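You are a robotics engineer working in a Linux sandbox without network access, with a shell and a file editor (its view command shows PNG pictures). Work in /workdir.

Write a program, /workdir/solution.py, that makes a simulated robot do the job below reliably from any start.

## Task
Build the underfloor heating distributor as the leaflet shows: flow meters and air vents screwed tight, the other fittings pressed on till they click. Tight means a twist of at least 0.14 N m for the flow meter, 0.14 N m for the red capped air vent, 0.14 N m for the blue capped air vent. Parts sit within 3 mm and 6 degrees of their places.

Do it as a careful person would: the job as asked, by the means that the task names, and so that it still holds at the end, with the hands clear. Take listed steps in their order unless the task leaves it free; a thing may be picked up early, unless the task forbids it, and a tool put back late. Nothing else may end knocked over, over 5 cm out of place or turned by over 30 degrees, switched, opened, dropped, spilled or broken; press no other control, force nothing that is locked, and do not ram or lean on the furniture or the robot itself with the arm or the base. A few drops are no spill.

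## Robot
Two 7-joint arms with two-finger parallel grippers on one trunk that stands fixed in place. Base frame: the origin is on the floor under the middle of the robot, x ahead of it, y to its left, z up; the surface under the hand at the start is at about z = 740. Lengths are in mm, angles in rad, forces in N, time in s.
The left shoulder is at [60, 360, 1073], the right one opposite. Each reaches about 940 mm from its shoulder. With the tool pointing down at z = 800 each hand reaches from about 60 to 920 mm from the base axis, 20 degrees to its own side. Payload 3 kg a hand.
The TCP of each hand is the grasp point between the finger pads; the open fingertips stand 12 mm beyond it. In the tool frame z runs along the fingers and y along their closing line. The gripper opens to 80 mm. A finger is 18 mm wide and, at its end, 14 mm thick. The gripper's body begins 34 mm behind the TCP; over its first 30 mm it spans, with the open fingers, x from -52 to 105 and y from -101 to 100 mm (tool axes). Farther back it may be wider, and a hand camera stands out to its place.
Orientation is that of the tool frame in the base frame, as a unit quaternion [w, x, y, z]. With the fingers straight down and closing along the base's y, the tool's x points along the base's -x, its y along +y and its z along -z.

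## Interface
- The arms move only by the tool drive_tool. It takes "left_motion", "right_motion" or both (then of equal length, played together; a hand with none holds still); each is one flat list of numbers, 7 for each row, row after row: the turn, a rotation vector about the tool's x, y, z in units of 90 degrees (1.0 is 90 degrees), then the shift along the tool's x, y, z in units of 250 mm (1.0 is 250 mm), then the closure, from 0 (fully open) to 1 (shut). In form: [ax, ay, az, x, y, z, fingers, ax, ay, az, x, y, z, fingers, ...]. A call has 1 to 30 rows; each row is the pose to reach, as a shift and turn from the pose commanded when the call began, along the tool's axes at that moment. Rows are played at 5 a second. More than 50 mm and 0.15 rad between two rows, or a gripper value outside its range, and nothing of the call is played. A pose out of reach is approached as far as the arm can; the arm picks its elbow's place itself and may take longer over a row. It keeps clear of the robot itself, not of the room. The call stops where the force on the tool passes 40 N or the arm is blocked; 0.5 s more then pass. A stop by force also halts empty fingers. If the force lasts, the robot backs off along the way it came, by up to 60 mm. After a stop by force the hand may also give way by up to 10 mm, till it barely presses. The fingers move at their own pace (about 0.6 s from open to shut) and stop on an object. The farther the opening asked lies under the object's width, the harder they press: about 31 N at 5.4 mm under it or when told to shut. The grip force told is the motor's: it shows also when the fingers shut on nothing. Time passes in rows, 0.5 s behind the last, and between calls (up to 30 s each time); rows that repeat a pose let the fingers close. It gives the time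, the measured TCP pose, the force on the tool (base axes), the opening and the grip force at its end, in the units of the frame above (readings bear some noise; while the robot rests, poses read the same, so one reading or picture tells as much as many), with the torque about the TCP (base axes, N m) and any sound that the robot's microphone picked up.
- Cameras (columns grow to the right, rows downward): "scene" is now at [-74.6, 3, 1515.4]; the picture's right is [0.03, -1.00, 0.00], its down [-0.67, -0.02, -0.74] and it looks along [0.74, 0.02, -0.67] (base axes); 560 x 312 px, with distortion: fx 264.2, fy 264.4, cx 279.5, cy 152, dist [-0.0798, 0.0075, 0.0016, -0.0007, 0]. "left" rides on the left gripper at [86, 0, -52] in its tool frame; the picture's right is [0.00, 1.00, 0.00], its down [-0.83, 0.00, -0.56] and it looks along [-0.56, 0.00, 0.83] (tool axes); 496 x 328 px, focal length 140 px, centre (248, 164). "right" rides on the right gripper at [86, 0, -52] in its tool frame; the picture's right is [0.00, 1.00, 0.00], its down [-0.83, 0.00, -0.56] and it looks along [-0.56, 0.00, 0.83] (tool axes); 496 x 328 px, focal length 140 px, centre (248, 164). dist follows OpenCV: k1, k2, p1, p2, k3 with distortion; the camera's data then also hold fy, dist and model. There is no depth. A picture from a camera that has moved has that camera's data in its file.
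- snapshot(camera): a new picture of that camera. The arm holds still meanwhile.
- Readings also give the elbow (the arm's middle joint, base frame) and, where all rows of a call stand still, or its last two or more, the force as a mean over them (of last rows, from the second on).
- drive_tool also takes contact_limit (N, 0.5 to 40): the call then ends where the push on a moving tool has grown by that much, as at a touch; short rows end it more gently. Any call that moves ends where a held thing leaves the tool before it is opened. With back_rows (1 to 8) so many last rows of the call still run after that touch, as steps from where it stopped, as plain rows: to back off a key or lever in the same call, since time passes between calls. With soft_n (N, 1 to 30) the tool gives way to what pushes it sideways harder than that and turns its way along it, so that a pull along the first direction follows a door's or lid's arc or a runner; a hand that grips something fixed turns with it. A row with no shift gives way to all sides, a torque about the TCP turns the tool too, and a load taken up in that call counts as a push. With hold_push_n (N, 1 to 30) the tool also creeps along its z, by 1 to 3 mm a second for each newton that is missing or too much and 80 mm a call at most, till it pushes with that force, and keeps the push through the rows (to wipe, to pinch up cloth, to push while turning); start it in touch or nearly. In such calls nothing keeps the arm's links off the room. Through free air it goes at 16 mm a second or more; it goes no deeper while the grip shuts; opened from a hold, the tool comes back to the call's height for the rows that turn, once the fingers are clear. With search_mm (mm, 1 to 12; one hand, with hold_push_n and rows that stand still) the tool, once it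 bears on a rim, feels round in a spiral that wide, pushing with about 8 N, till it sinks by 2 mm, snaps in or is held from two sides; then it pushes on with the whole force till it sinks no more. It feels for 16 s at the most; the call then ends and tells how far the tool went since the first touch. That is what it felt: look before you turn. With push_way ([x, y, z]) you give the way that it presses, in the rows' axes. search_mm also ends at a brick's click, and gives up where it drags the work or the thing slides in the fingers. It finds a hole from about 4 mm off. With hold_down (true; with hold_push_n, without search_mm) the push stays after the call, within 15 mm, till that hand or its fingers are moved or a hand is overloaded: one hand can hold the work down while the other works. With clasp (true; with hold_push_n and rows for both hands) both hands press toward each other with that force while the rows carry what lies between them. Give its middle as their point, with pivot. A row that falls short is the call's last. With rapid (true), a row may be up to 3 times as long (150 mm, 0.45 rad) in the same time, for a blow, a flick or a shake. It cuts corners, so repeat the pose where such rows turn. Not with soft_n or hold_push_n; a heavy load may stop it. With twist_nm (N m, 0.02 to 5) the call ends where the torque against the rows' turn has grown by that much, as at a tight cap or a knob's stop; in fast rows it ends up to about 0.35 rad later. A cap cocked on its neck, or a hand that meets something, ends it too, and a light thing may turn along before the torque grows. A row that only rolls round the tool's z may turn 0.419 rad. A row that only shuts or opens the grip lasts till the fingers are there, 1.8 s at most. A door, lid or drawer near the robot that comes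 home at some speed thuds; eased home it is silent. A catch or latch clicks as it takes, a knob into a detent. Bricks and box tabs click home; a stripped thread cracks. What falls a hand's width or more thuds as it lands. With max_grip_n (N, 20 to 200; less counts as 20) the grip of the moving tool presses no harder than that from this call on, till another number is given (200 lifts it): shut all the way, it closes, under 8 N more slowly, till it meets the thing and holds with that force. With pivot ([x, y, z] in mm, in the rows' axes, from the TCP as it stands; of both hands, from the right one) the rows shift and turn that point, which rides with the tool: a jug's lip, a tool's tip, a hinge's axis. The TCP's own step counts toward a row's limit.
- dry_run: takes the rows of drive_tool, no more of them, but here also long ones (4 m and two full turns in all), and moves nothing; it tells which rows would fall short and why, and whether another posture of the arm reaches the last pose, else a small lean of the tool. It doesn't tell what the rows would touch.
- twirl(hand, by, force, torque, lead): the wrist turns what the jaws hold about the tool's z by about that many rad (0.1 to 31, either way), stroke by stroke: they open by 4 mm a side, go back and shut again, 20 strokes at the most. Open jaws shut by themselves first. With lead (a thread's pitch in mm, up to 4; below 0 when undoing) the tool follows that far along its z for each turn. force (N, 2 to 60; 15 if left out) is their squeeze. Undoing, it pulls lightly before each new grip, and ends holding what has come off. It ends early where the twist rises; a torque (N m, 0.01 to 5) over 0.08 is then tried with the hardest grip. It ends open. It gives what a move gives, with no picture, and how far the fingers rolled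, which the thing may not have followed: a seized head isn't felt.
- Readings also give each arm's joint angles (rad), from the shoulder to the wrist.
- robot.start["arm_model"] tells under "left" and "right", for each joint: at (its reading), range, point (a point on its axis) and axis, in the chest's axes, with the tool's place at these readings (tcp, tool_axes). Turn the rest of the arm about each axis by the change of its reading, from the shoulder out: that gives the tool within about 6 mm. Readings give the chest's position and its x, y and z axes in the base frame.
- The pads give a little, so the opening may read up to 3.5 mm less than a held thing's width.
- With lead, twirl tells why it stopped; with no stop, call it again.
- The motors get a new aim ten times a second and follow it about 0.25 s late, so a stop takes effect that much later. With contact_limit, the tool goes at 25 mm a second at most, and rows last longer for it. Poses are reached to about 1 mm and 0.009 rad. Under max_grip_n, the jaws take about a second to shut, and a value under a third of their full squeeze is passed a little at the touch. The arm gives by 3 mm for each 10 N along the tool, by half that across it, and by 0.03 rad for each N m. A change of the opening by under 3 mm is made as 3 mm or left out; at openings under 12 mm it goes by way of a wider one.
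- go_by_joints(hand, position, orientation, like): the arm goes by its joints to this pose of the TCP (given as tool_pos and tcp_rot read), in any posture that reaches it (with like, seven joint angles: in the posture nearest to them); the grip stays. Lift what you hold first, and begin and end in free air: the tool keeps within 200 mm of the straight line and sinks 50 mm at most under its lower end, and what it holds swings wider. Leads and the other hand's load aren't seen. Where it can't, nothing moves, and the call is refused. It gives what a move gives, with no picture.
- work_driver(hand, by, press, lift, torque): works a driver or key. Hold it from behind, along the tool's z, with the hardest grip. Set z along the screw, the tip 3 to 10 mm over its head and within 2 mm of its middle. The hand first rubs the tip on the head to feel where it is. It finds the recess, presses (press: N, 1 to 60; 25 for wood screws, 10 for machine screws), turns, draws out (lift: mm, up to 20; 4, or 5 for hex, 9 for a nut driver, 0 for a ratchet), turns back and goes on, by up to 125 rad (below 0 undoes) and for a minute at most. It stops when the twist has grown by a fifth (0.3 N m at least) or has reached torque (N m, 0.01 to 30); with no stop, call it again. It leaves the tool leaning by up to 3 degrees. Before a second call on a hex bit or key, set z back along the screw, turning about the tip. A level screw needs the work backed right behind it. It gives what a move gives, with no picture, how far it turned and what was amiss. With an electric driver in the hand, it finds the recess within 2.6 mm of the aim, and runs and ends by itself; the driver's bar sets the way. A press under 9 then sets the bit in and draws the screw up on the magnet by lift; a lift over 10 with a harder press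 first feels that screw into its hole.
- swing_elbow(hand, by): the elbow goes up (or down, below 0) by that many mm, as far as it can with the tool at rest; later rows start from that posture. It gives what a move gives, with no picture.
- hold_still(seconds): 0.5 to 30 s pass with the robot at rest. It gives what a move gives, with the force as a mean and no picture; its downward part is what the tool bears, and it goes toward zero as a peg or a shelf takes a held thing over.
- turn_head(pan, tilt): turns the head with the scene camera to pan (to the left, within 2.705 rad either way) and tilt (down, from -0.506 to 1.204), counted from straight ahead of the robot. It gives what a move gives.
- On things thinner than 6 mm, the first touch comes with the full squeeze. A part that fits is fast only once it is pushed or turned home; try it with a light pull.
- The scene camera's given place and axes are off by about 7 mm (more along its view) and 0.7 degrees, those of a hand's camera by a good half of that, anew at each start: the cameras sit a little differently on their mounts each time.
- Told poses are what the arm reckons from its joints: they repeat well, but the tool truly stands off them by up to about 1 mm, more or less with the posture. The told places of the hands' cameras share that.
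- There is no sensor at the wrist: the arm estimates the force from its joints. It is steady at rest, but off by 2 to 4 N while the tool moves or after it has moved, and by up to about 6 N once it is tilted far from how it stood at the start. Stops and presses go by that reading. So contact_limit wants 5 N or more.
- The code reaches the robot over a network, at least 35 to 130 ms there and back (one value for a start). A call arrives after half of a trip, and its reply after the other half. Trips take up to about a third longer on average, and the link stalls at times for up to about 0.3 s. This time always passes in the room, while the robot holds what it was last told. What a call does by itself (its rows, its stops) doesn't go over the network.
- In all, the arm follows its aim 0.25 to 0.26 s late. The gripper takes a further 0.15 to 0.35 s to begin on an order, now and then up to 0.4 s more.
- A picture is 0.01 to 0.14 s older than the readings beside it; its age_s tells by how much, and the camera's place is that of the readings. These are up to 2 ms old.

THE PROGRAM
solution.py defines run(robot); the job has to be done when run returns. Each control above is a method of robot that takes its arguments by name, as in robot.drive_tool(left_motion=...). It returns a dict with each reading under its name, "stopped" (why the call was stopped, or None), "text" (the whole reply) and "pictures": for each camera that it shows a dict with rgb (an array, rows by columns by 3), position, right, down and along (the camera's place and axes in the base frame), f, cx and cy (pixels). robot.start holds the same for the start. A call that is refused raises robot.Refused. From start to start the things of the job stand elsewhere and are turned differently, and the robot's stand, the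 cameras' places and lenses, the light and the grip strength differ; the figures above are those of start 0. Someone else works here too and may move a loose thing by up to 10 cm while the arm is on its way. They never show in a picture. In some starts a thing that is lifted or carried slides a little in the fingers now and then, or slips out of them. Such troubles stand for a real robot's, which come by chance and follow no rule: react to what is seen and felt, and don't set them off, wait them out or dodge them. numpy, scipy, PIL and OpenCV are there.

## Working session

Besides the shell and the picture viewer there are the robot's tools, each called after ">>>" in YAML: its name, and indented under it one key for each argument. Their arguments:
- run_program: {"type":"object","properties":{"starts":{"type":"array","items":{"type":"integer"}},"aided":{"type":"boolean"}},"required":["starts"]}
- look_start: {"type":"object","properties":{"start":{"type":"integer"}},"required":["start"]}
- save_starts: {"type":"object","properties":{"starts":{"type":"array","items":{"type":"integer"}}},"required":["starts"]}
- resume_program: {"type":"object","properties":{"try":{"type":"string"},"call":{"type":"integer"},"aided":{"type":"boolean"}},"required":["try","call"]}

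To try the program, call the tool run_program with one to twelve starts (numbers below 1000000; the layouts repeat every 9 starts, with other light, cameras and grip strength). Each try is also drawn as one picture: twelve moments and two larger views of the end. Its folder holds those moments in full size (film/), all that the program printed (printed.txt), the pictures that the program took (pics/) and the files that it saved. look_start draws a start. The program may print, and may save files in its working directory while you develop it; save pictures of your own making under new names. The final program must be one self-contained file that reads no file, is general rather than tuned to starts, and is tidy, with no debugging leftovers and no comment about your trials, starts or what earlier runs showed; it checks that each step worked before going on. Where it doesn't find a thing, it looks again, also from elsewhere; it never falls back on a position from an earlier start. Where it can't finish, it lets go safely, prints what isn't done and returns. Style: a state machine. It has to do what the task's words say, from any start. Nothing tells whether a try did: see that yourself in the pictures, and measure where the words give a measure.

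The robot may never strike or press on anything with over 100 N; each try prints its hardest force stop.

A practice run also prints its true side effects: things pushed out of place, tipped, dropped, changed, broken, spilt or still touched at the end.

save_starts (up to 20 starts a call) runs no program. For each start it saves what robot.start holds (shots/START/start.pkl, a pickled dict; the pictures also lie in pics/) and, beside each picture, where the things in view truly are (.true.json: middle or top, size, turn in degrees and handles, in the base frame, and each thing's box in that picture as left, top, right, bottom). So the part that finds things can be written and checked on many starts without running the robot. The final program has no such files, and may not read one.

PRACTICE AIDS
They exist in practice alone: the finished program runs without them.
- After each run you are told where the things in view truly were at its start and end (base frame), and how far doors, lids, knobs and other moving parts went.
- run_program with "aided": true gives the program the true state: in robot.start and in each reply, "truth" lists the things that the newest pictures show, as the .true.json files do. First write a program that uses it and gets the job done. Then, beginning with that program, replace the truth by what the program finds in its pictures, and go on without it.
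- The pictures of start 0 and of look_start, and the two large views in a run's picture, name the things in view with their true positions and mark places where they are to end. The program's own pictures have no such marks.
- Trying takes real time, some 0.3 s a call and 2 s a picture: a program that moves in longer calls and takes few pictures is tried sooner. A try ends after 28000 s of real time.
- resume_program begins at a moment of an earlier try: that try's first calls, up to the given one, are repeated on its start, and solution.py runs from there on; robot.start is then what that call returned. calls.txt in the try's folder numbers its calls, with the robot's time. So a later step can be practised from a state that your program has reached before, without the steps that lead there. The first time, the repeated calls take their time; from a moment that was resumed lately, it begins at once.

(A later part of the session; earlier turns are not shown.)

```bash
cd /workdir/dev; cat src/60_machine.py | head -330
```

```text
# ---------------------------------------------------------------- the state machine

# Poses of the left hand, mirrored for the right: x, y, height over the table, yaw, lean and roll.
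SURVEY_POSES = ((560, 260, 160, 0, 0, 0), (760, 130, 190, 0, 10, 0), (760, 400, 180, 0, 10, 0),
                (720, 330, 160, 70, 0, 0), (720, 260, 160, -80, 0, 0), (560, 200, 140, -70, -20, 0),
                (520, 180, 120, 0, -25, 0), (520, 280, 130, 0, 0, 25), (520, 160, 130, 0, 0, -25),
                (560, 220, 120, 60, 15, 0))
PARKED = (450, 480, 210, 0, 0, 0)
TABLE = 740.0                   # about; the cameras measure it
PITCH, TURNS = 2.0, 3.0         # of the threads
TWIST = 0.22                    # N m; a stroke that meets this much has found its part tight
PRESSES = (28, 33)              # N
HIGH = 300.0                    # over the table; there an arm may swing freely
SLOT_TRIES, ALL_TRIES = 30, 80  # setbacks and moves aside that one slot and the whole job may take
DEAD_ENDS = 3

State = Enum("State", "SURVEY PLAN AIM PICK CARRY LAY INSERT PRESS SCREW RELEASE PUSH CHECK REGRIP FIND RECOVER END")


class Hopeless(Exception):
    """The job cannot be finished."""


def aligned(place, hold, seat, kind):
    """The tool's pose near a planned one that puts a held part squarely into its seat."""
    rot = swing((place @ hold).rot[:, 2], seat.rot[:, 2]) @ place.rot
    if not kind.round:
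        rot = turn("z", wrap(seat.yaw - (Pose(place.pos, rot) @ hold).yaw, 180)) @ rot
    return Pose(seat.pos - rot @ hold.pos, rot)


def pecks(kind):
    """Shifts and turns with which to try a seat again."""
    if kind is KINDS["bar"]:
        return [(vec(x, y, 0), yaw) for y in (0, 1.8, -1.8)
                for x, yaw in ((0, 0), (1.3, 0), (-1.3, 0), (0, 0.8), (0, -0.8))]
    return [(turn("z", angle) @ vec(radius, 0, 0), 0) for radius, count in ((0, 1), (1.4, 6), (2.8, 10))
            for angle in np.arange(count) * 360 / count]


class Builder:
    """Each state is the method of its name, and gives the next state."""

    def __init__(self, robot):
        self.robot, self.world = robot, World(TABLE)
        self.hands = {side: Hand(robot, side) for side in SIGN}
        self.hand = None            # the one at work; the other is parked
        self.move = self.seat = self.taken = None
        self.home = False           # whether the part at work has clicked, or is tight
        self.pushed = False         # whether the fingertips have felt its height
        self.turned = 0.0           # how far it has been screwed in
        self.misses = []            # poses that an arm has refused in the present round of planning
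        self.pecks, self.failed = [], []
        self.slot_tries = self.all_tries = self.dead_ends = 0

    def run(self, state=State.SURVEY):
        try:
            while state is not State.END:
                state = self.step(state)
        except Hopeless as reason:
            print(f"Giving up: {reason}.")
        self.withdraw()
        undone = [slot.name for slot in self.world.slots if not slot.filled] if self.world.board else ["everything"]
        print(f"Not fitted: {', '.join(undone)}." if undone else "The distributor is built.")

    def step(self, state):
        try:
            return getattr(self, state.name.lower())()
        except (Trouble, self.robot.Refused) as trouble:
            print(f"{state.name}: {trouble}")
            self.failed += [self.move] if self.move else []
            self.spend_try()
            return State.RECOVER

    def spend_try(self):
        self.slot_tries, self.all_tries = self.slot_tries + 1, self.all_tries + 1
        if self.slot_tries > SLOT_TRIES or self.all_tries > ALL_TRIES:
            raise Hopeless("too many tries have failed")

    def withdraw(self):
        for hand in self.hands.values():
            try:
                if hand.part:
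                    self.free_hand()
                self.park(hand)
            except (Trouble, self.robot.Refused) as trouble:
                print(f"Withdrawing: {trouble}")

    def stance(self, hand, values):
        x, y, height, yaw, lean, roll = values
        sign = SIGN[hand.side]
        return Pose(vec(x, sign * y, self.world.table + height), tool(sign * yaw, lean, sign * roll))

    def take(self, side):
        """Makes one hand the working one."""
        for hand in self.hands.values():
            if hand.side != side:
                self.park(hand)
        self.hand = self.hands[side]
        return self.hand

    def park(self, hand):
        goal = self.stance(hand, PARKED)
        if apart(hand.pose.pos, goal.pos) > 20:
            hand.travel(self.world, goal, 80)

    def look_round(self, side, stances):
        hand, views = self.take(side), []
        for values in stances:
            hand.travel(self.world, self.stance(hand, values), 80)
            views.append(hand.look())
        return views

    # ---- looking

    def survey(self):
        world, views = self.world, {side: self.look_round(side, SURVEY_POSES) for side in SIGN}
        world.table = float(np.mean([TABLE] + [calibrate(views[side], TABLE, rough=True)[1] for side in SIGN]))
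        for side, hand in self.hands.items():
            hand.mount, _ = calibrate(views[side], world.table, rough=False)
            hand.tint = colour_cast(views[side], world.table)
            for view in views[side]:
                view.tint = hand.tint
        world.find_board(views["left"] + views["right"])
        world.find_missing(views["left"] + views["right"])
        return State.PLAN

    def find(self):
        """Looks for missing parts near where they last were, and then all over the table."""
        world = self.world
        x, y, _ = world.missing[0].middle
        side = "left" if y > world.board.pos[1] else "right"
        x, y = np.clip(x, 540, 800), np.clip(SIGN[side] * y, 20, 480)
        views = self.look_round(side, ((x - 20, y + 110, 170, -55, 5, 0), (x - 70, y, 170, 0, 5, 0),
                                       (x - 30, max(y - 110, 30), 170, 45, 0, 0)))
        for side in (side, *(other for other in SIGN if other != side), None):
            world.review(views)
            world.find_missing(views)
            if not world.missing:
                return State.PLAN
            if side:
                views += self.look_round(side, SURVEY_POSES[:6])
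        if all(stands(part) for part in world.loose if part.name in BARS):
            raise Hopeless(f"the {world.missing[0].name} is nowhere to be seen")
        world.buried, world.missing = world.buried + world.missing, []
        return State.PLAN

    # ---- choosing

    def plan(self):
        world, self.misses = self.world, []
        if world.missing:
            self.spend_try()
            return State.FIND
        slot = next((slot for slot in world.slots if not slot.filled), None)
        if slot is None:
            return State.END
        parts = sorted((part for part in world.loose if part.name == slot.name),
                       key=lambda part: (not stands(part), apart(part.pos, slot.seat.pos)))
        urgent = [part for part in world.loose if not stands(part) and part.name not in BARS]
        urgent += [part for part in shut_in(world) if part.name != slot.name]
        bar_down = slot.name in BARS and not stands(parts[0])
        self.move = self.clearing_move(parts) if bar_down else None
        self.move = self.move or self.clearing_move(urgent) or self.rolled_move(slot, parts[0])
        self.move = self.move or self.part_move(slot, parts)
        if self.move is None:
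            return self.start_over(parts)
        if self.move.slot:
            return State.AIM
        self.spend_try()
        return State.PICK

    def start_over(self, parts):
        """With no way to take these parts, the arms are unwound and the parts are looked for afresh."""
        self.dead_ends += 1
        if self.dead_ends > DEAD_ENDS:
            raise Hopeless(f"no way to take the {parts[0].name} to its place")
        for side in SIGN:
            self.take(side).unwind(self.world.table + HIGH)
        for part in parts:
            self.world.lose(part)
        return State.PLAN

    def rolled_move(self, slot, bar):
        """Takes a bar from its rest to its seat, or first a part out of its way."""
        if not (stands(bar) and self.world.on_rest(bar)):
            return None
        for move, blockers in bar_moves(self.world, slot, bar):
            self.misses = []
            move = self.clearing_move(blockers) if blockers else self.best([move])
            if move:
                return move
        return None

    def part_move(self, slot, parts):
        """Takes a part to a slot; failing that to a better spot; failing that, makes room around it."""
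        slots = [other for other in self.world.slots if other.name == "clamp" == slot.name and not other.filled]
        moves = [move for slot in slots or [slot] for part in parts if stands(part)
                 for move in fitting_moves(self.world, slot, part)]
        return self.best(moves) or self.clearing_move(parts)

    def clearing_move(self, parts):
        """Sets one of these parts aside, or else a neighbour that hems it in."""
        def aside(candidates):
            moves = (self.best(moves) for part in candidates for moves in aside_moves(world, part))
            return next(filter(None, moves), None)

        def neighbours():
            for part in filter(lambda part: hemmed_in(world, part), parts):
                others = (other for other in world.loose if other not in parts and other.name not in BARS)
                yield from sorted((other for other in others if apart(other.middle, part.middle) < 140),
                                  key=lambda other: apart(other.middle, part.middle))

        world = self.world
        return aside(parts) or aside(neighbours())

    def best(self, moves):
        """The best of these moves that the arm itself agrees to."""
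        def blame(move):
            return sum(move.side == other.side and move.part is other.part
                       and between(move.pick.rot, other.pick.rot) < 25 for other in self.failed)

        for move in sorted(moves, key=lambda move: 2 * blame(move) - move.score)[:60]:
            over_pick, over_place = (pose.at_height(self.world.table + 170) for pose in (move.pick, move.place))
            picks = [rocked(move.pick, ROCKING), move.pick] if move.rolled else [move.pick]
            poses = [over_pick, *picks, over_pick, midway(over_pick, over_place), over_place, move.place]
            poses += [move.place.turned(turn("z", spin), move.slot.seat.pos) for spin in move.stroke if spin]
            if not any(side == move.side and miss.near(pose, 12, 4) for side, miss in self.misses for pose in poses):
                hand = self.take(move.side)
                miss = hand.first_miss([midway(hand.pose, over_pick), *poses])
                if miss is None:
                    return move
                self.misses.append((move.side, miss))
        return None

    # ---- taking and carrying

    def aim(self):
        """Measures the seat with the empty hand, held as it will be when it brings the part."""
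        slot = self.move.slot
        views = self.hand.look_twice(self.world, self.move.place, 60)
        near = None if slot.name in BARS else (slot.seat.pos, 40)
        fit = settle(slot.base, views, SLIDE, self.world.things, near)
        if fit.share < 0.3 or fit.points < 10:
            raise Trouble(f"the seat of the {slot.name} is not to be seen")
        self.seat = fit.pose @ slot.offset
        return State.PICK

    def pick(self):
        world, hand, move, part = self.world, self.hand, self.move, self.move.part
        opening = BAR_OPENING if move.rolled else move.width + SPARE
        if stands(part):
            hand.travel(world, backed(rocked(move.pick, ROCKING), 70) if move.rolled else move.pick, opening)
            views = [hand.look()]
        else:
            views = hand.look_twice(world, move.pick, opening)
        world.review(views)
        if world.missing:
            return State.PLAN
        if move.rolled:
            goal = rocked(move.pick, ROCKING)
            touched = hand.feel(goal, way=-goal.rot[:, 2])
        elif ease(world, world.terrain(), hand.side, move.pick, opening) == -np.inf:
            self.spend_try()
            return State.PLAN
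        else:
            touched = hand.feel(move.pick)
        if touched:
            world.lose(part)
            raise Trouble(f"the fingers met something on their way to the {part.name}")
        views.append(hand.look())
        fit = world.refit(part, views[-1:], 200)
        if fit.share < 0.15 or apart(fit.pose.middle, part.middle) > 3.5:
            world.lose(part)
            raise Trouble(f"the {part.name} has been moved")
        if move.rolled:
            part.put(fit.pose)
            self.grip_bar()
        else:
            self.grip_part(views)
        self.taken, self.home, self.pushed, hand.clicked = hand.pose, False, False, False
        return State.CARRY

    def grip_part(self, views):
        hand, move, part = self.hand, self.move, self.move.part
        seen = self.world.refit(part, views, 200).pose
        if move.rough and part.name in BARS:        # its studs are short, so the fingers are set against the bar
            way = part.rot[:, 2] * np.sign(move.grip.pos[2])
            hand.feel(hand.pose.shifted(-(PINCH_GAP + 0.5) * way), slow=5, way=way)
        hand.jaws(0, max_grip_n=200)
        if hand.opening < 8 or not move.rough and abs(hand.opening - move.width + 0.7) > 2.5:
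            hand.jaws(move.width + SPARE)
            raise Trouble(f"the fingers did not close squarely on the {part.name}")
        hold = hand.pose.inverse() @ seen       # the pads then square the part up and centre it
        middle = (hold @ move.grip).place(PAD * UP)
        hold = hold.turned(swing((hold @ move.grip).rot[:, 1], vec(0, 1, 0)), middle).shifted(vec(0, -middle[1], 0))
        hand.part, hand.hold, hand.width = part, hold, hand.opening if move.rough else move.width

    def grip_bar(self):
        """Shuts on a bar's edges and rocks the tool till the bar has rolled flat between the pads."""
        hand, move = self.hand, self.move
        hand.jaws(0, max_grip_n=200)
        for _ in range(5):
            pick = move.pick.shifted(hand.pose.place(PAD * UP) - move.pick.place(PAD * UP))
            hand.play([rocked(pick, angle * ROCKING) for angle in (0.5, 0, 0.5, 1, 0.5, 0)])
            if hand.opening < move.width + 1:
                break
        upright = move.place.inverse() @ move.slot.seat
        tilted = (hand.pose @ upright).rot          # the bar now stands on one edge on its rest
        axis = move.part.pos[2] + BAR_TOP / 2 * (abs(tilted[2, 0]) + tilted[2, 2]) - 1
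        if abs(hand.opening - move.width) > 1.5 or hand.pose.pos[2] > axis + 4:
            hand.play([hand.pose] * 8, np.linspace(hand.opening, BAR_OPENING, 8))
            raise Trouble(f"the {move.part.name} does not lie flat and deep between the pads")
        held = hand.pose @ upright
        held = held.shifted(hand.pose.rot[:, 2] * (axis - held.place(BAR_TOP / 2 * UP)[2]) / hand.pose.rot[2, 2])
        hand.part, hand.hold, hand.width = move.part, hand.pose.inverse() @ held, move.width
        hand.play(stepped([hand.pose, Pose(hand.pose.pos + vec(-3, 0, 3), move.pick.rot)], 5))

    def target(self):
        """The tool's pose with the held part in its seat."""
        return aligned(self.move.place, self.hand.hold, self.seat, kind_of(self.move.part))

    def carry(self):
        if self.move.slot is None:
            self.hand.travel(self.world, self.move.place)
            return State.LAY
        if not self.at_seat():
            self.hand.travel(self.world, self.target(), backing=90 if self.move.rolled else 0)
```

```bash
cd /workdir/dev; sed -n 331,545p src/60_machine.py; cat src/50_hand.py
```

```text
        if self.move.part.name in BARS:
            self.measure_bar()
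        self.pecks = pecks(kind_of(self.move.part))
        return State.INSERT

    def measure_bar(self):
        """Looks how the bar lies between the pads."""
        hand, bar = self.hand, self.hand.part
        view, (x, y, z) = hand.look(), hand.pose.rot.T
        ways_off = [np.r_[x, 0, 0, 0], np.r_[z, 0, 0, 0], np.r_[0, 0, 0, y], np.r_[0, 0, 0, 0.3 * UP]]
        others = [thing for thing in self.world.things if thing is not bar]

        def settled(pose, reaches):
            return settle(Thing(bar.name, pose), [view], ways_off, others, (hand.pose.pos, 200), reaches)

        guesses = [bar.shifted(shift) for shift in (0 * z, -7 * z, 7 * z, 14 * z, 9 * x, -9 * x)]
        if self.move.rough:         # pinched by its studs, it sags
            guesses = [bar.turned(about(angle * y), hand.pose.place(PAD * UP)) for angle in range(-48, 49, 12)]
        fit = max((settled(guess, (6, 4, 2.5)) for guess in guesses), key=lambda fit: fit.share)
        fit = settled(fit.pose, (4, 2.5, 2.5, 1.5, 1.5))
        if fit.share < 0.35:
            raise Trouble(f"the {bar.name} is not to be made out between the fingers")
        hand.hold = hand.pose.inverse() @ fit.pose
        bar.put(fit.pose)

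    def lay(self):
        world, hand, move = self.world, self.hand, self.move
        sure, place = stands(self.taken @ hand.hold) and not move.rough, move.place
        if move.part.name in BARS:
            goal = place @ move.grip.inverse()
            if goal.tilt < 45:
                self.measure_bar()
            place = goal @ hand.hold.inverse()
            world.missing, world.buried = world.missing + world.buried, []
        self.put_down(place)
        hand.travel(world, hand.pose)
        if sure:
            world.review([hand.look()])
        else:                       # it may have turned, rolled, or fallen either way
            world.lose(move.part)
        return State.PLAN

    def put_down(self, place):
        """Lowers the held part till it stands, and lets go."""
        hand, part = self.hand, self.hand.part
        hand.feel(place.shifted(-1.5 * UP), slow=8)
        hand.let_go(BAR_OPENING if self.move.rolled else hand.width + SPARE)
        part.put(toppled(part, self.world.table + (REST_HEIGHT - OUTLETS if self.move.rolled else 0)))

    # ---- fitting

    def rise(self):
        """How high the held part's foot stands over its seat."""
        return self.hand.pose.pos[2] - self.target().pos[2]

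    def at_seat(self):
        return self.move.slot is not None and apart(self.move.part.pos, self.seat.pos) < 10

    def fastening(self):
        part = self.move.part
        return State.RELEASE if part.name in BARS else State.SCREW if kind_of(part).screwed else State.PRESS

    def lift_off(self):
        """Raises the held part off its seat, so gently that nothing is torn out; tells whether it came free."""
        hand, start, part = self.hand, self.hand.pose, self.move.part
        way = max(kind_of(part).rim + 3 - self.rise(), 2.5)
        if part.name in BARS:
            return hand.play(stepped([start, start.shifted(way * UP)], 5))
        ended = hand.play(stepped([start, start.shifted(way * UP)], 1.2), contact_limit=8)
        return ended or hand.pose.pos[2] > start.pos[2] + 2.5

    def insert(self):
        """Lowers the part onto its seat; where it stands on a rim, the next try is a little to the side."""
        hand, part, kind = self.hand, self.move.part, kind_of(self.move.part)
        if self.rise() < kind.rim + 3 and not self.lift_off():
            return self.fastening()
        if not self.pecks:
            raise Trouble(f"the {part.name} does not go into its place")
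        (shift, yaw), self.turned = self.pecks.pop(0), 0.0
        goal = self.target().turned(turn("z", yaw), self.seat.pos).shifted(shift)
        touched = hand.feel(goal.shifted(-6 * UP), slow=kind.rim + 10)
        if hand.clicked or touched and -3 < self.rise() < kind.entered:
            self.home = part.name in BARS
            return self.fastening()
        if not 0 < self.rise() < kind.rim + 2.5:
            if part.name not in BARS:
                raise Trouble(f"the {part.name} does not sit in the fingers as it was taken")
            self.spend_try()
            self.lift_off()
            self.measure_bar()
        return State.INSERT

    def press(self):
        hand = self.hand
        for force in PRESSES:
            if not hand.clicked:
                hand.press(force)
        self.home = hand.clicked
        if not self.home and self.lift_off():
            raise Trouble(f"the {self.move.part.name} does not click")
        return State.RELEASE

    def screw(self):
        """Turns the part stroke by stroke, till three strokes in a row end at the twist of a tight one."""
        hand, part, (first, last) = self.hand, self.move.part, self.move.stroke
        wide, axis, entry = release_opening(part, hand.width), part.pos, hand.pose
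        depth = np.clip(self.rise(), 0, PITCH * TURNS)

        def arc(start, angle, sink=0.0):
            return [start.turned(turn("z", share * angle), axis).shifted(-share * sink * UP)
                    for share in np.linspace(0, 1, int(abs(angle) / 7) + 2)[1:]]

        stalls, spin, turned = 0, 0.0, 0.0
        while True:
            start, sink = hand.pose, (1.2 if turned < 60 else 0) + PITCH * (spin - last) / 360
            due = self.turned + spin - last > (TURNS - 0.1) * 360
            free = hand.play(arc(start, last - spin, sink), twist_nm=TWIST if due else 2 * TWIST)
            stalls = 0 if free else stalls + 1
            reached = spin + wrap(hand.pose.yaw - start.yaw)
            turned, self.turned = (angle + max(spin - reached, 10) for angle in (turned, self.turned))
            if stalls == 3 or turned > (TURNS + 2) * 360:
                self.home = True
                return State.RELEASE
            level = entry.shifted(-min(PITCH * turned / 360, depth) * UP)
            back = arc(level.turned(turn("z", reached), axis), first - reached)
            hand.part = None
            hand.play([hand.pose] + back, wide)
            hand.play(back[-1:] * 3, [wide, 0, 0], max_grip_n=200)
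            hand.part, spin = part, first

    def release(self):
        hand, part = self.hand, self.move.part
        hand.let_go(hand.width + 18 if part.name in BARS else release_opening(part, hand.width))
        part.put(Pose(self.seat.pos, part.rot if part.name == "clamp" else self.seat.rot))
        hand.travel(self.world, hand.pose)
        doubtful = self.fastening() is State.PRESS and (kind_of(part).cocks or not self.home)
        return State.PUSH if doubtful else State.CHECK

    def push(self):
        """Pushes on the part with the flat of the shut fingers, which rights it if it is cocked."""
        world, move = self.world, self.move
        side, top = pushing_pose(world, move.part, move.side)
        hand = self.take(side)
        hand.travel(world, top, 0)
        hand.feel(top.shifted(-2 * UP), slow=14)
        hand.press(PRESSES[0])
        self.home, self.pushed = abs(hand.pose.pos[2] - top.pos[2]) < 2.5, True
        self.take(move.side).travel(world, move.place, release_opening(move.part, move.width))
        return State.CHECK

    def check(self):
        """Looks whether the part sits where it should; in doubt, also from elsewhere."""
        world, hand, slot, part = self.world, self.hand, self.move.slot, self.move.part
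        ways_off = LIFT + ([1] if part.name in BARS else [])
        fit = settle(part, [hand.look()], ways_off, world.things)
        if fit.share < 0.35 or abs(fit.pose.pos[2] - part.pos[2]) > 2:
            views = hand.look_twice(world, self.move.place)
            fit = max((settle(Thing(part.name, part.shifted(rise * UP)), views, ways_off, world.fixtures)
                       for rise in (0, 5, kind_of(part).rim)), key=lambda fit: fit.share)
        if fit.share < 0.3:
            world.lose(part)
            raise Trouble(f"the {part.name} is not in its place")
        if not self.home or fit.pose.pos[2] > self.seat.pos[2] + 3 and not self.pushed:
            print(f"The {part.name} is not home yet.")
            self.spend_try()
            if self.home and self.fastening() is State.PRESS:
                return State.PUSH
            part.put(fit.pose)
            return State.REGRIP
        world.loose.remove(part)
        slot.part.put(slot.seat.shifted(flat(fit.pose.pos - self.seat.pos)))
        slot.filled, self.slot_tries, self.failed = True, 0, []
        return State.PLAN

    def regrip(self):
        """Takes hold again of a part that stands on its seat without being home."""
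        hand, part = self.hand, self.move.part
        hand.feel(self.target().shifted(part.pos - self.seat.pos))
        hand.jaws(0, max_grip_n=200)
        hand.part, self.pecks = part, pecks(kind_of(part))
        return State.INSERT

    # ---- setbacks

    def free_hand(self):
        """Puts the held part back where it was taken from; tells whether it was left on its seat instead."""
        hand = self.hand
        if self.at_seat() and (hand.lost_hold() or not self.lift_off()):
            self.release()
            return True
        if hand.lost_hold():
            self.world.lose(hand.part)
            hand.let_go(hand.width + SPARE)
        else:
            hand.travel(self.world, self.taken)
            self.put_down(self.taken)
        return False

    def recover(self):
        """Frees the working hand and looks what has changed."""
        world, hand = self.world, self.hand
        if world.board is None:
            return State.SURVEY
        if hand.cramped() and not (hand.part and self.at_seat()):
            hand.unwind(world.table + HIGH)
        if hand.part and self.free_hand():
            return State.CHECK
        hand.travel(world, hand.pose)
        if not world.missing:
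            world.review([hand.look()])
        return State.PLAN


def run(robot):
    Builder(robot).run()


# ---------------------------------------------------------------- the hands

CRUISE, LOW = 72.0, 10.0        # least height over the table of an empty gripper, and of a carried part
MARGIN = 17                     # kept from all things on the way
SLANT = 0.2                     # how far an arm gives way outward for each mm that it gives way upward


class Hand:
    def __init__(self, robot, side):
        self.robot, self.side = robot, side
        self.mount, self.tint = np.zeros(6), None               # of its camera
        self.asked, self.clicked = 80.0, False                  # the opening; whether a part was heard to go home
        self.part, self.hold, self.width = None, None, 0.0      # what it holds, and that thing's pose in the tool
        self.read(robot.start)

    def read(self, reply):
        w, *xyz = reply[f"{self.side}_tcp_rot"]
        self.pose = Pose(vec(*reply[f"{self.side}_tool_pos"]), Rotation.from_quat([*xyz, w]).as_matrix())
        self.opening = reply[f"{self.side}_opening"]
        self.stopped, self.text = reply.get("stopped") or "", reply["text"]
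        self.clicked = "snap" in self.text or self.clicked and "pop" not in self.text
        if self.part:
            self.part.put(self.pose @ self.hold)
            if self.lost_hold():
                raise Trouble(f"the {self.part.name} slipped out of the fingers")

    def rows(self, poses, openings):
        rows = []
        for pose, opening in zip(poses, openings):
            step = self.pose.inverse() @ pose
            rows += [*Rotation.from_matrix(step.rot).as_rotvec(degrees=True) / 90, *step.pos / 250, 1 - opening / 80]
        return {f"{self.side}_motion": [float(value) for value in rows]}

    def play(self, poses, openings=None, **options):
        """Moves through poses; tells whether it got to their end without a stop."""
        openings = np.broadcast_to(self.asked if openings is None else openings, len(poses))
        for first in range(0, len(poses), 30):
            part = slice(first, first + 30)
            self.asked = openings[part][-1]
            self.read(self.robot.drive_tool(**self.rows(poses[part], openings[part]), **options))
            if self.stopped:
                return False
        return True

    def reach(self, poses, openings=None, **options):
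        """Like play, for motions that are of no use where the arm falls short of their end."""
        ended = self.play(poses, openings, **options)
        if ended and self.cramped() and not self.pose.near(poses[-1], 4, 3):
            raise Trouble(f"the {self.side} arm falls short")
        return ended

    def cramped(self):
        return "out of reach" in self.text

    def unwind(self, height):
        """Rises to a height, and takes the arm from there back to the posture that it began in."""
        place, rot, angles = (self.robot.start[f"{self.side}_{key}"] for key in ("tool_pos", "tcp_rot", "joint angles"))
        goal = self.pose.at_height(height).shifted(vec(-30, 0, 0))
        for _ in range(3):
            self.play(stepped([self.pose, goal], 30)[:30])
            if self.pose.pos[2] > height - 30:
                self.read(self.robot.go_by_joints(hand=self.side, position=place, orientation=rot, like=angles))
                break
            goal = midway(goal, Pose(goal.pos, DOWN))

    def lost_hold(self):
        return self.opening < self.width - 6 or "left the tool" in self.stopped

    def first_miss(self, poses):
        """The first of a series of poses that the arm would fall short of; None if it reaches them all."""
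        try:
            text = self.robot.dry_run(**self.rows(poses, [self.asked] * len(poses)))["text"]
        except self.robot.Refused:
            return poses[-1]
        return poses[int(re.search(r"row (\d+)", text)[1]) - 1] if "short by" in text else None

    def jaws(self, opening, **options):
        self.play([self.pose] * 2, opening, **options)

    def let_go(self, opening):
        self.part = None
        self.jaws(min(opening, 80))

    def travel(self, world, goal, opening=None, backing=0.0):
        """Goes over all things toward a goal, if need be backing out first, and stops at the safe height above it."""
        opening, start = self.asked if opening is None else opening, backed(self.pose, backing)
        cloud, floor, pace, margin, corners = gripper_points(max(opening, self.asked)), CRUISE, 42, MARGIN, ()
        if self.part:
            cloud = np.vstack([gripper_points(self.width), self.hold.place(self.part.shape.frame)])
            floor, pace = LOW, 28
            if self.part.name in BARS:
                floor = margin = 2 * MARGIN
            else:
                corners = detour(world.board, start.pos, goal.pos)
        poses = stepped([self.pose, start], pace) if backing else []
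        poses += route(world.terrain(self.part), self.side, start, goal, cloud, world.table + floor, pace, margin,
                       corners)
        rising = [apart(pose.pos, self.pose.pos) < 0.01 and pose is not poses[-1] for pose in poses]
        if not self.reach(poses, np.where(np.cumprod(rising), self.asked, opening)):
            raise Trouble(f"the {self.side} hand was stopped on its way")

    def feel(self, goal, limit=8.0, slow=0.0, way=UP):
        """Lines up with a goal and goes to it against a way, for the last mm slowly; tells whether it touched."""
        distance = max((self.pose.pos - goal.pos) @ way, 0.0)
        slow = min(slow, distance)
        above, near = goal.shifted(distance * way), goal.shifted(slow * way)
        poses = stepped([self.pose, above], 10) + [above] + stepped([above, near], 15) + stepped([near, goal], 2)
        return not self.reach(poses, contact_limit=limit)

    def press(self, force):
        """Pushes down with a force. Under load the arm gives way outward, so the push is aimed inward."""
        way = unit(UP + SLANT * unit(flat(self.pose.pos - shoulder(self.side))))
        self.feel(self.pose.shifted(-40 * way), force, slow=40, way=way)

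    def look(self):
        picture = self.robot.snapshot(camera=self.side)["pictures"][self.side]
        fingers = [Thing("finger", self.pose @ Pose(vec(0, way * self.opening / 2, 0), np.diag([way, way, 1.0])))
                   for way in (1, -1)]
        return View(picture, self.mount, self.tint, fingers)

    def look_twice(self, world, goal, opening=None):
        """Views from beside a goal and from over it, which together tell heights."""
        across = unit(flat(goal.rot[:, 1]))
        across *= np.sign(across @ (shoulder(self.side) - goal.pos))
        views = []
        for pose in (goal.shifted(45 * across), goal):
            self.travel(world, pose, opening)
            views.append(self.look())
        return views
```

```bash
cd /workdir/dev; cat src/40_plan.py
```

```text
# ---------------------------------------------------------------- planning grips and routes

PAD, FINGERTIP = 3.5, 12.0              # from the TCP along the fingers to the pads' middle, and to their end
HUB, WRIST_RADIUS = 207.0, 60           # from the TCP back to the wrist; how thick that is
SPIN_STEP = 15
SPINS = np.arange(-180, 180, SPIN_STEP)
SPARE = 14.0                            # how much wider than a part the fingers open to take it
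BAR_OPENING, BAR_GRIP, BAR_DEPTHS, ROCKING = 62.0, 25.0, (4, 2, 0), 12.0
PINCH, PINCH_GAP = 66.0, 4.0            # the width over two studs of a bar; how far off the bar the fingers come down


def box_points(low, high, step):
    axes = [np.linspace(a, b, int(np.ceil((b - a) / step)) + 1) for a, b in zip(low, high)]
    points = np.stack(np.meshgrid(*axes), -1).reshape(-1, 3)
    return points[((points == low) | (points == high)).any(1)]


@lru_cache
def gripper_points(opening):
    """Points on the fingers, body, plug, camera and wrist, in the tool's frame."""
    finger = box_points((-9, 0, -34), (9, 14, 12), 4.7)
    finger[:, 1] = opening / 2 + finger[:, 1] * (1 + ramp(finger[:, 2], 0, -26) * 12 / 14)
    return np.float32(np.vstack([
        finger, finger * [1, -1, 1],
        box_points((-20, -102, -50), (20, 102, -34), 9), box_points((-31, -102, -90), (31, 102, -50), 16),
        box_points((-52, -16, -81), (-20, 16, -44), 9), box_points((20, -14, -74), (110, 14, -42), 9),
        *(drum(55, (z, z - 30), GREY, sides=16).corners for z in (-110, -170, -230))]))


def shoulder(side):
    return vec(60, 360 * SIGN[side], 1073)


def wrist(side, pos, rot):
    """The wrist's middle at these tool poses; it lies off the tool's axis, toward the raised elbow."""
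    ahead = rot[..., 2]
    hub = pos - HUB * ahead
    forearm = unit(hub - shoulder(side)) - 0.5 * UP
    return hub - 88 * unit(forearm - np.sum(forearm * ahead, -1, keepdims=True) * ahead)


def arm_shortfall(terrain, side, pos, rot):
    """By how much tool poses would have to rise for the wrist to clear the things."""
    spine = [pos - way * rot[..., 2] for way in (150, 180, HUB, 240)]
    return terrain.shortfall(np.stack([*spine, wrist(side, pos, rot)], -2), WRIST_RADIUS)


def strain(side, pos, rot, table, leeway=0):
    """How awkward poses are for an arm: 0 if handy, infinite if they are out of its reach by over a leeway."""
    middle = wrist(side, pos, rot)
    stretch, back = np.linalg.norm(middle - shoulder(side), axis=-1), middle - pos
    twist = SIGN[side] * np.degrees(np.arctan2(np.sum(back * rot[..., 1], -1), np.sum(back * rot[..., 0], -1)))
    yaw = SIGN[side] * heading(rot)
    twist = yaw + wrap(twist - yaw)
    possible = (stretch < 716 + leeway) & (twist < 124) & (abs(yaw) < 166) & (middle[..., 2] > table + 100)
    cost = np.interp(stretch, (670, 705, 716, 724), (0, 1.4, 3, 12))
    cost += np.interp(abs(twist), (45, 100, 124), (0, 0.5, 3))
    return np.where(possible, cost + ramp(-SIGN[side] * pos[..., 1], 80, 220), np.inf)


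def ease(world, terrain, side, poses, opening):
    """How good each of an array of tool poses is: its room in mm, less its strain; -inf if it is impossible."""
    pos, rot = np.float32(poses.pos).reshape(-1, 3), np.float32(poses.rot).reshape(-1, 3, 3)
    strains, room = strain(side, pos, rot, world.table), np.full(len(pos), -np.inf)
    hopeful = np.flatnonzero(np.isfinite(strains) & (arm_shortfall(terrain, side, pos, rot) <= 0))
    cloud = gripper_points(opening)
    for margin, points in ((0, cloud[::9]), (1.5, cloud), (3, cloud), (5, cloud)):
        points = pos[hopeful, None] + points @ rot[hopeful].transpose(0, 2, 1)
        free = (points[..., 2] > world.table + 1 + margin / 3) & (points[..., 0] < world.board.pos[0] + WALL - margin)
        hopeful = hopeful[free.all(1) & (terrain.shortfall(points, margin) <= 0)]
        room[hopeful] = margin or -np.inf
    return (room - strains).reshape(poses.pos.shape[:-1])


def grip(spin, lean, point, shy=0.0):
    """The tool's pose in a part's frame, with the pads' middle at a point or a little short of it."""
    rot = tool(spin, lean)
    return Pose(point - (PAD + shy) * rot[:, 2], rot)


def combined(frames, grips):
    """The tool's poses for each grip on each frame, as one pose of arrays."""
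    (places, rots), (offsets, turns) = ((np.array([p.pos for p in poses]), np.array([p.rot for p in poses]))
                                        for poses in (frames, grips))
    return Pose(places + np.einsum("sij,gj->gsi", rots, offsets), np.einsum("sij,gjk->gsik", rots, turns))


def alike(pose, kind):
    """The frames in which a part looks the same."""
    if kind is KINDS["bar"]:
        return [pose]
    level = 0 if stands(pose) else np.degrees(np.arctan2(pose.rot[2, 1], pose.rot[2, 0]))
    return [Pose(pose.pos, pose.rot @ turn("z", spin)) for spin in (SPINS + level if kind.round else (0, 180))]


@dataclass
class Move:
    """One part's way in one hand, to its slot or to a free spot on the table."""
    side: str
    part: Thing
    grip: Pose              # the tool in the part's frame, as it closes
    place: Pose             # the tool where it lets go
    width: float
    rough: bool = False     # whether the part may turn as the fingers close
    slot: Slot = None
    score: float = 0.0
    stroke: tuple = (0, 0)  # where a stroke of screwing begins and ends, as spins from the place
    rolled: bool = False    # whether it takes a bar from its rest

    @property
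    def pick(self):
        return self.part @ self.grip


def release_opening(part, width):
    return width + (6.5 if part.name == "clamp" else 9.0)


class Takings:
    """Those of some grips with which a hand can take a part where it is."""

    def __init__(self, world, side, part, width, grips, rough=False):
        self.world, self.side, self.part, self.width, self.rough = world, side, part, width, rough
        picks = combined(alike(part, kind_of(part)), grips)
        scores = ease(world, world.terrain(), side, picks, width + SPARE)
        scores -= 0.03 * np.degrees(np.arccos(np.clip(-picks.rot[..., 2, 2], -1, 1)))
        scores -= np.linspace(0, 0.3, len(grips))[:, None]
        usable = np.flatnonzero(np.isfinite(scores).any(1))
        self.grips, self.scores = [grips[g] for g in usable], scores[usable]
        self.picks = Pose(picks.pos[usable], picks.rot[usable])

    def moves(self, frames, slot=None, promise=0.0):
        """The best moves into these frames; a promise tells what each frame is worth."""
        if not self.grips:
            return []
        world, part, picks, places = self.world, self.part, self.picks, combined(frames, self.grips)
        worth = ease(world, world.terrain(part), self.side, places, release_opening(part, self.width)) + promise
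        back = ahead = np.zeros(worth.shape)
        if slot and kind_of(part).screwed:          # the strokes need room to both sides
            back, ahead = (np.cumprod([np.roll(worth, way * k, 1) > 0.5 for k in range(1, 5)], 0).sum(0)
                           for way in (-1, 1))
            worth = np.where((ahead >= 2) & (back + ahead >= 3), worth + 0.6 * (back + ahead - 8), -np.inf)
        moves = []
        for g in np.flatnonzero(np.isfinite(worth).any(1)):
            scores = self.scores[g, :, None] + worth[g]
            scores -= 0.008 * abs(heading(picks.rot[g])[:, None] - heading(places.rot[g]))
            for i, j in zip(*np.unravel_index(np.argsort(-scores, None)[:6], scores.shape)):
                if np.isfinite(scores[i, j]):
                    moves.append(Move(self.side, part, part.inverse() @ Pose(picks.pos[g, i], picks.rot[g, i]),
                                      Pose(places.pos[g, j], places.rot[g, j]), self.width, self.rough, slot,
                                      scores[i, j], (SPIN_STEP * back[g, j], -SPIN_STEP * ahead[g, j])))
        return moves


def upright_grips(kind):
    if kind is KINDS["bar"]:
        return [grip(spin, lean, vec(0, BAR_GRIP, kind.heights[0])) for lean in (-16, -10) for spin in (90, -90)]
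    return [grip(0, lean, height * UP) for height in kind.heights[:2] for lean in range(-30, 31, 5)]


def fitting_moves(world, slot, part):
    """The moves that take a standing part straight to a slot."""
    kind = kind_of(part)
    takings = [Takings(world, side, part, kind.width, upright_grips(kind)) for side in SIGN]
    moves = [move for taking in takings for move in taking.moves(alike(slot.seat, kind), slot)]
    for move in moves:
        move.score -= apart(part.pos, slot.seat.pos) / 100
    return moves


def fitters(world, slot):
    """The hands that can work at a slot."""
    kind = kind_of(slot)
    places = combined(alike(slot.seat, kind), [grip(0, lean, kind.heights[0] * UP) for lean in (0, 10, 20)])
    return [side for side in SIGN if np.isfinite(strain(side, places.pos, places.rot, world.table)).any()]


def pushing_pose(world, part, favoured):
    """The hand and its pose that best set the shut fingers on a seated part: flat, where that is in reach."""
    height, terrain, options = part.shape.corners[:, 2].max(), world.terrain(part), []
    for side, lean in product(SIGN, (0, 15)):
        poses = combined([part], [grip(spin, lean, (height + lean / 6) * UP, FINGERTIP - PAD) for spin in SPINS])
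        worths = ease(world, terrain, side, poses, 0)[:, 0] - 0.003 * abs(heading(poses.rot[:, 0])) - lean / 3
        best = worths.argmax()
        options.append((worths[best] + (side == favoured), side, Pose(poses.pos[best, 0], poses.rot[best, 0])))
    return max(options, key=lambda option: option[0])[1:]


def free_spots(world, part):
    """Places in front of the board from which a part can go on to its slot, nearest first."""
    slot = min((slot for slot in world.slots if slot.name == part.name and not slot.filled),
               key=lambda slot: apart(slot.seat.pos, part.pos))
    berths = [(other.middle, other.shape.radius + (55 if stands(other) else 110))
              for other in world.loose if other is not part]
    rows, reach = ((-255,), 150) if part.name in BARS else ((-175, -215, -255), 480)
    spots = [world.board.place(vec(x, y, 0)) for x in rows for y in range(-reach, reach + 1, 30)]
    spots = [spot for spot in spots
             if (apart(spot, part.pos) > 50 or not stands(part))
             and all(apart(spot, middle) > berth for middle, berth in berths)
             and any(strain(side, spot + 20 * UP, DOWN, world.table) < 0.5 for side in fitters(world, slot))]
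    chosen = []
    for spot in sorted(spots, key=lambda spot: apart(spot, part.middle) + 0.3 * apart(spot, slot.seat.pos)):
        if all(apart(spot, other) > 55 for other in chosen):
            chosen.append(spot)
    return chosen[:5]


def lying_at(part, spot, tilt, across):
    """The frames of a part that touches the table at a spot, tilted about the grip's closing line."""
    frames = []
    for yaw in SPINS:
        rot = turn("ZYZ", [yaw, tilt, -across])
        lowest = (part.shape.corners @ rot[2]).min()
        frames.append(Pose(spot - flat(rot @ part.shape.middle) - lowest * UP, rot))
    return frames


@lru_cache
def side_grips(kind, across):
    """Grips on the sides of a fallen part, with which it can be raised; a bar is pinched by two studs or outlets."""
    if kind is KINDS["bar"]:
        leans = np.arange(-90, 91, 5)
        gaps = PINCH_GAP + (FINGERTIP - PAD) * np.cos(np.radians(leans)) + 9 * abs(np.sin(np.radians(leans)))
        return [grip(spin, lean + flip, vec(0, STUDS[2] / 2, -gap if flip else BAR_TOP + gap))
                for flip in (0, 180) for spin in (0, 180) for lean, gap in zip(leans, gaps)]
    return [grip(spin, lean, height * UP, shy) for shy in (0, 5) for height in kind.heights
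            for spin in (across, across + 180) for lean in range(-180, 180, 5)]


def rough_grips(part, tilt, across, slant):
    """Grips across or along a part, give or take a slant, with which it can only be moved."""
    frame, ends = lying_at(part, 0 * UP, tilt, across)[0], np.ptp(part.shape.corners, axis=0)
    points = frame.place(part.shape.middle + np.outer((0, -0.3, 0.3), ends * (ends == ends.max())))
    return [frame.inverse() @ grip(spin, lean, flat(point) + max(point[2], 11 + abs(lean) / 12) * UP)
            for point in points for spin in SPINS[abs(wrap(SPINS, 90)) <= slant] for lean in (0, -15, 15, 30, 45)]


def prospects(world, part, spot, tilt, across, width):
    """For each yaw of a part that lies at a spot: how well it could be raised further."""
    kind, terrain = kind_of(part), world.terrain(part)
    grips, lower = side_grips(kind, across), max(rest for rest in kind.rests if rest < tilt - 50 or not rest)
    picks, places = (combined(lying_at(part, spot, angle, across), grips) for angle in (tilt, lower + kind.topple))
    return np.max([ease(world, terrain, side, picks, width + SPARE)
                   + ease(world, terrain, side, places, width + SPARE).max(1, keepdims=True) for side in SIGN], (0, 1))


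def aside_moves(world, part):
    """Sets of moves that take a part to a free spot and leave it as upright as they can, best set first."""
    kind, spots, lies, is_bar = kind_of(part), free_spots(world, part), nearest_rest(part), part.name in BARS
    across, width, terrain = 0, kind.width, world.terrain(part)
    if is_bar:
        across, width = 180 * (part.rot[2, 0] > 0), PINCH
    elif not kind.round and abs(part.rot[2, 1]) > 0.3:      # on its side, a clamp is raised by its ends
        across, width = 90, np.ptp(part.shape.corners[:, 0])

    def sets(takings, rest, tilt):
        for spot in spots if any(taking.grips for taking in takings) else ():
            promise = prospects(world, part, spot, rest, across, width) if rest else 0.0
            frames = lying_at(part, spot, tilt, across)
            points = np.array([frame.place(part.shape.frame) for frame in frames])
            room = (terrain.shortfall(points, 10) <= 0) & (points[..., 0].min(1) > EDGE + 30)
            yield [move for taking in takings for move in taking.moves(frames, None, np.where(room, promise, -np.inf))]

    grips = upright_grips(kind) if stands(part) and not is_bar else side_grips(kind, across)
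    square = [Takings(world, side, part, width, grips, is_bar) for side in SIGN]
    for rest in kind.rests:
        for tilt in rest + kind.topple * np.arange(3):
            if tilt == lies or tilt < lies - 30:
                yield from sets(square, rest, tilt)
    for slant in () if is_bar else (15, 45):
        grips = rough_grips(part, lies, across, slant)
        for span in (66, 48, 30):
            yield from sets([Takings(world, side, part, span, grips, True) for side in SIGN], lies, lies)


def hemmed_in(world, part):
    """Whether a part could be taken if there were no other loose parts around it."""
    bare = copy(world)
    bare.loose = [other for other in world.loose if other is part or other.name in BARS]
    return any(aside_moves(bare, part))


def bar_moves(world, slot, bar):
    """The moves that take a bar from its rest to its seat, each with the loose parts that are in its way.

    The rest is so far off that the tool has to reach it rolled back; the bar rolls with it as the grip shuts."""
    side = "left" if bar.pos[1] > world.board.pos[1] else "right"
    parts = [(part, Terrain([part])) for part in world.loose if part.name not in BARS]
    axis, options = vec(0, BAR_GRIP, BAR_TOP / 2), []
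    for depth, lean, roll in product(BAR_DEPTHS, (-10, -16, -22), range(24, 43, 2)):
        level = grip(90 * SIGN[side], lean, axis)
        rolled = backed(level.turned(turn("y", -roll), axis).shifted(vec(-3, 0, 0)), -depth)
        move = Move(side, bar, rolled, slot.seat @ level, BAR_TOP, slot=slot, rolled=True)
        first = rocked(move.pick, ROCKING)
        strains = sum(strain(side, pose.pos, pose.rot, world.table, 8) for pose in (first, move.pick, move.place))
        if np.isfinite(strains):
            swept = [move.pick, *(backed(first, way) for way in (0, 20, 40, 60))]
            bars = [slot.seat, *(backed(move.pick, way) @ level.inverse() for way in (25, 50))]
            points = np.vstack([*(pose.place(gripper_points(BAR_OPENING)) for pose in swept),
                                *(pose.place(bar.shape.frame) for pose in bars)])
            blockers = [part for part, terrain in parts if terrain.shortfall(points, 5) > 0]
            move.score = 2 * depth - 10 * len(blockers) - roll / 4 - strains / 2
            options.append((move, blockers))
    return sorted(options, key=lambda option: -option[0].score)


def rocked(pose, angle):
    """The tool turned about the closing line through the pads' middle."""
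    return pose.turned(about(-angle * pose.rot[:, 1]), pose.place(PAD * UP))


def backed(pose, way):
    return pose.shifted(-way * pose.rot[:, 2])


def shut_in(world):
    """The loose parts that could not be taken any more once the distributor has grown around them."""
    built = [world.board, *world.rests, *(slot.part for slot in world.slots)]
    parts = []
    for part in world.loose:
        if part.name not in BARS and stands(part):
            kind = kind_of(part)
            step = min(k for k, slot in enumerate(world.slots[::-1]) if slot.name == part.name)
            terrain = Terrain([part, *built[:len(built) - step - 1]])
            picks = combined(alike(part, kind), upright_grips(kind))
            if max(ease(world, terrain, side, picks, kind.width + SPARE).max() for side in SIGN) < 1.6:
                parts.append(part)
    return parts


def waypoint(pose):
    """A tool's pose as x, y, z, its yaw, and its tilt about the base's x and y."""
    tilt = swing(-UP, pose.rot[:, 2])
    return np.r_[pose.pos, heading(tilt.T @ pose.rot), Rotation.from_matrix(tilt).as_rotvec(degrees=True)[:2]]


def posed(row):
    return Pose(row[:3], about(flat(row[4:])) @ tool(row[3]))


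def midway(start, goal):
    return posed((waypoint(start) + waypoint(goal)) / 2)


def stepped(poses, pace):
    """The rows of a motion through some poses."""
    waypoints = np.array([waypoint(pose) for pose in poses])
    steps = np.diff(waypoints, axis=0)
    costs = np.max([np.linalg.norm(steps[:, :3], axis=1) / pace, -steps[:, 2] / 15,
                    np.hypot(abs(steps[:, 3]), np.linalg.norm(steps[:, 4:], axis=1)) / 6.5], 0)
    total = np.r_[0, np.cumsum(costs + 1e-6)]
    marks = np.linspace(0, total[-1], int(np.ceil(total[-1])) + 1)[1:]
    return [posed(row) for row in np.transpose([np.interp(marks, total, column) for column in waypoints.T])]


def detour(board, start, goal):
    """The corners of a way round the distributor, for what falls in between its bars is beyond the fingers' reach."""
    (x, y, _), (goal_x, goal_y, _) = board.inverse().place(np.array([start, goal]))
    front, flank = -150, 260 if y > 20 else -215
    inward = goal_x > front and -215 < goal_y < 260
    corners = [(front, goal_y)] if inward else []
    if x > front and (inward or goal_y / flank < 1):
        corners = [(front, flank if y / flank > 1 else y), *corners]
        if inward and abs(flank - goal_y) < goal_x - front:
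            corners = [(goal_x, flank)]
    return [board.place(flat(corner)) for corner in corners]


def route(terrain, side, start, goal, cloud, floor, pace, margin, corners=()):
    """A way up, across and down toward a goal, as low as the floor and the margin over the things allow."""
    ends = np.array([waypoint(start), waypoint(goal)])
    track = np.array([start.pos, *corners, goal.pos])[:, :2]
    marks = np.r_[0, np.cumsum(np.linalg.norm(np.diff(track, axis=0), axis=1) + 1e-9)]
    rows = np.linspace(*ends, 120)
    rows[:, :2] = np.transpose([np.interp(np.linspace(0, marks[-1], len(rows)), marks, column) for column in track.T])
    line = [posed(row) for row in rows]
    points = np.array([pose.at_height(0).place(cloud) for pose in line])
    needed = np.maximum(terrain.shortfall(points, margin), floor - points[..., 2].min(1))
    rots = np.array([pose.rot for pose in line])
    needed = np.maximum(needed, rows[:, 2] + arm_shortfall(terrain, side, rows[:, :3], rots))
    needed[[0, -1]] = np.maximum(needed[[0, -1]], ends[:, 2])
    ridge = np.minimum(np.maximum.accumulate(needed), np.maximum.accumulate(needed[::-1])[::-1])
    run = np.linspace(0, marks[-1] + np.linalg.norm(ends[1, 3:] - ends[0, 3:]), len(line))
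    line = [pose.at_height(z) for pose, z in zip(line, (ridge - abs(run - run[:, None])).max(1))]
    rise = stepped([start, line[0]], pace)
    return rise + rise[-1:] + stepped(line, pace) + stepped([line[-1], goal.at_height(needed[-1])], pace)
```

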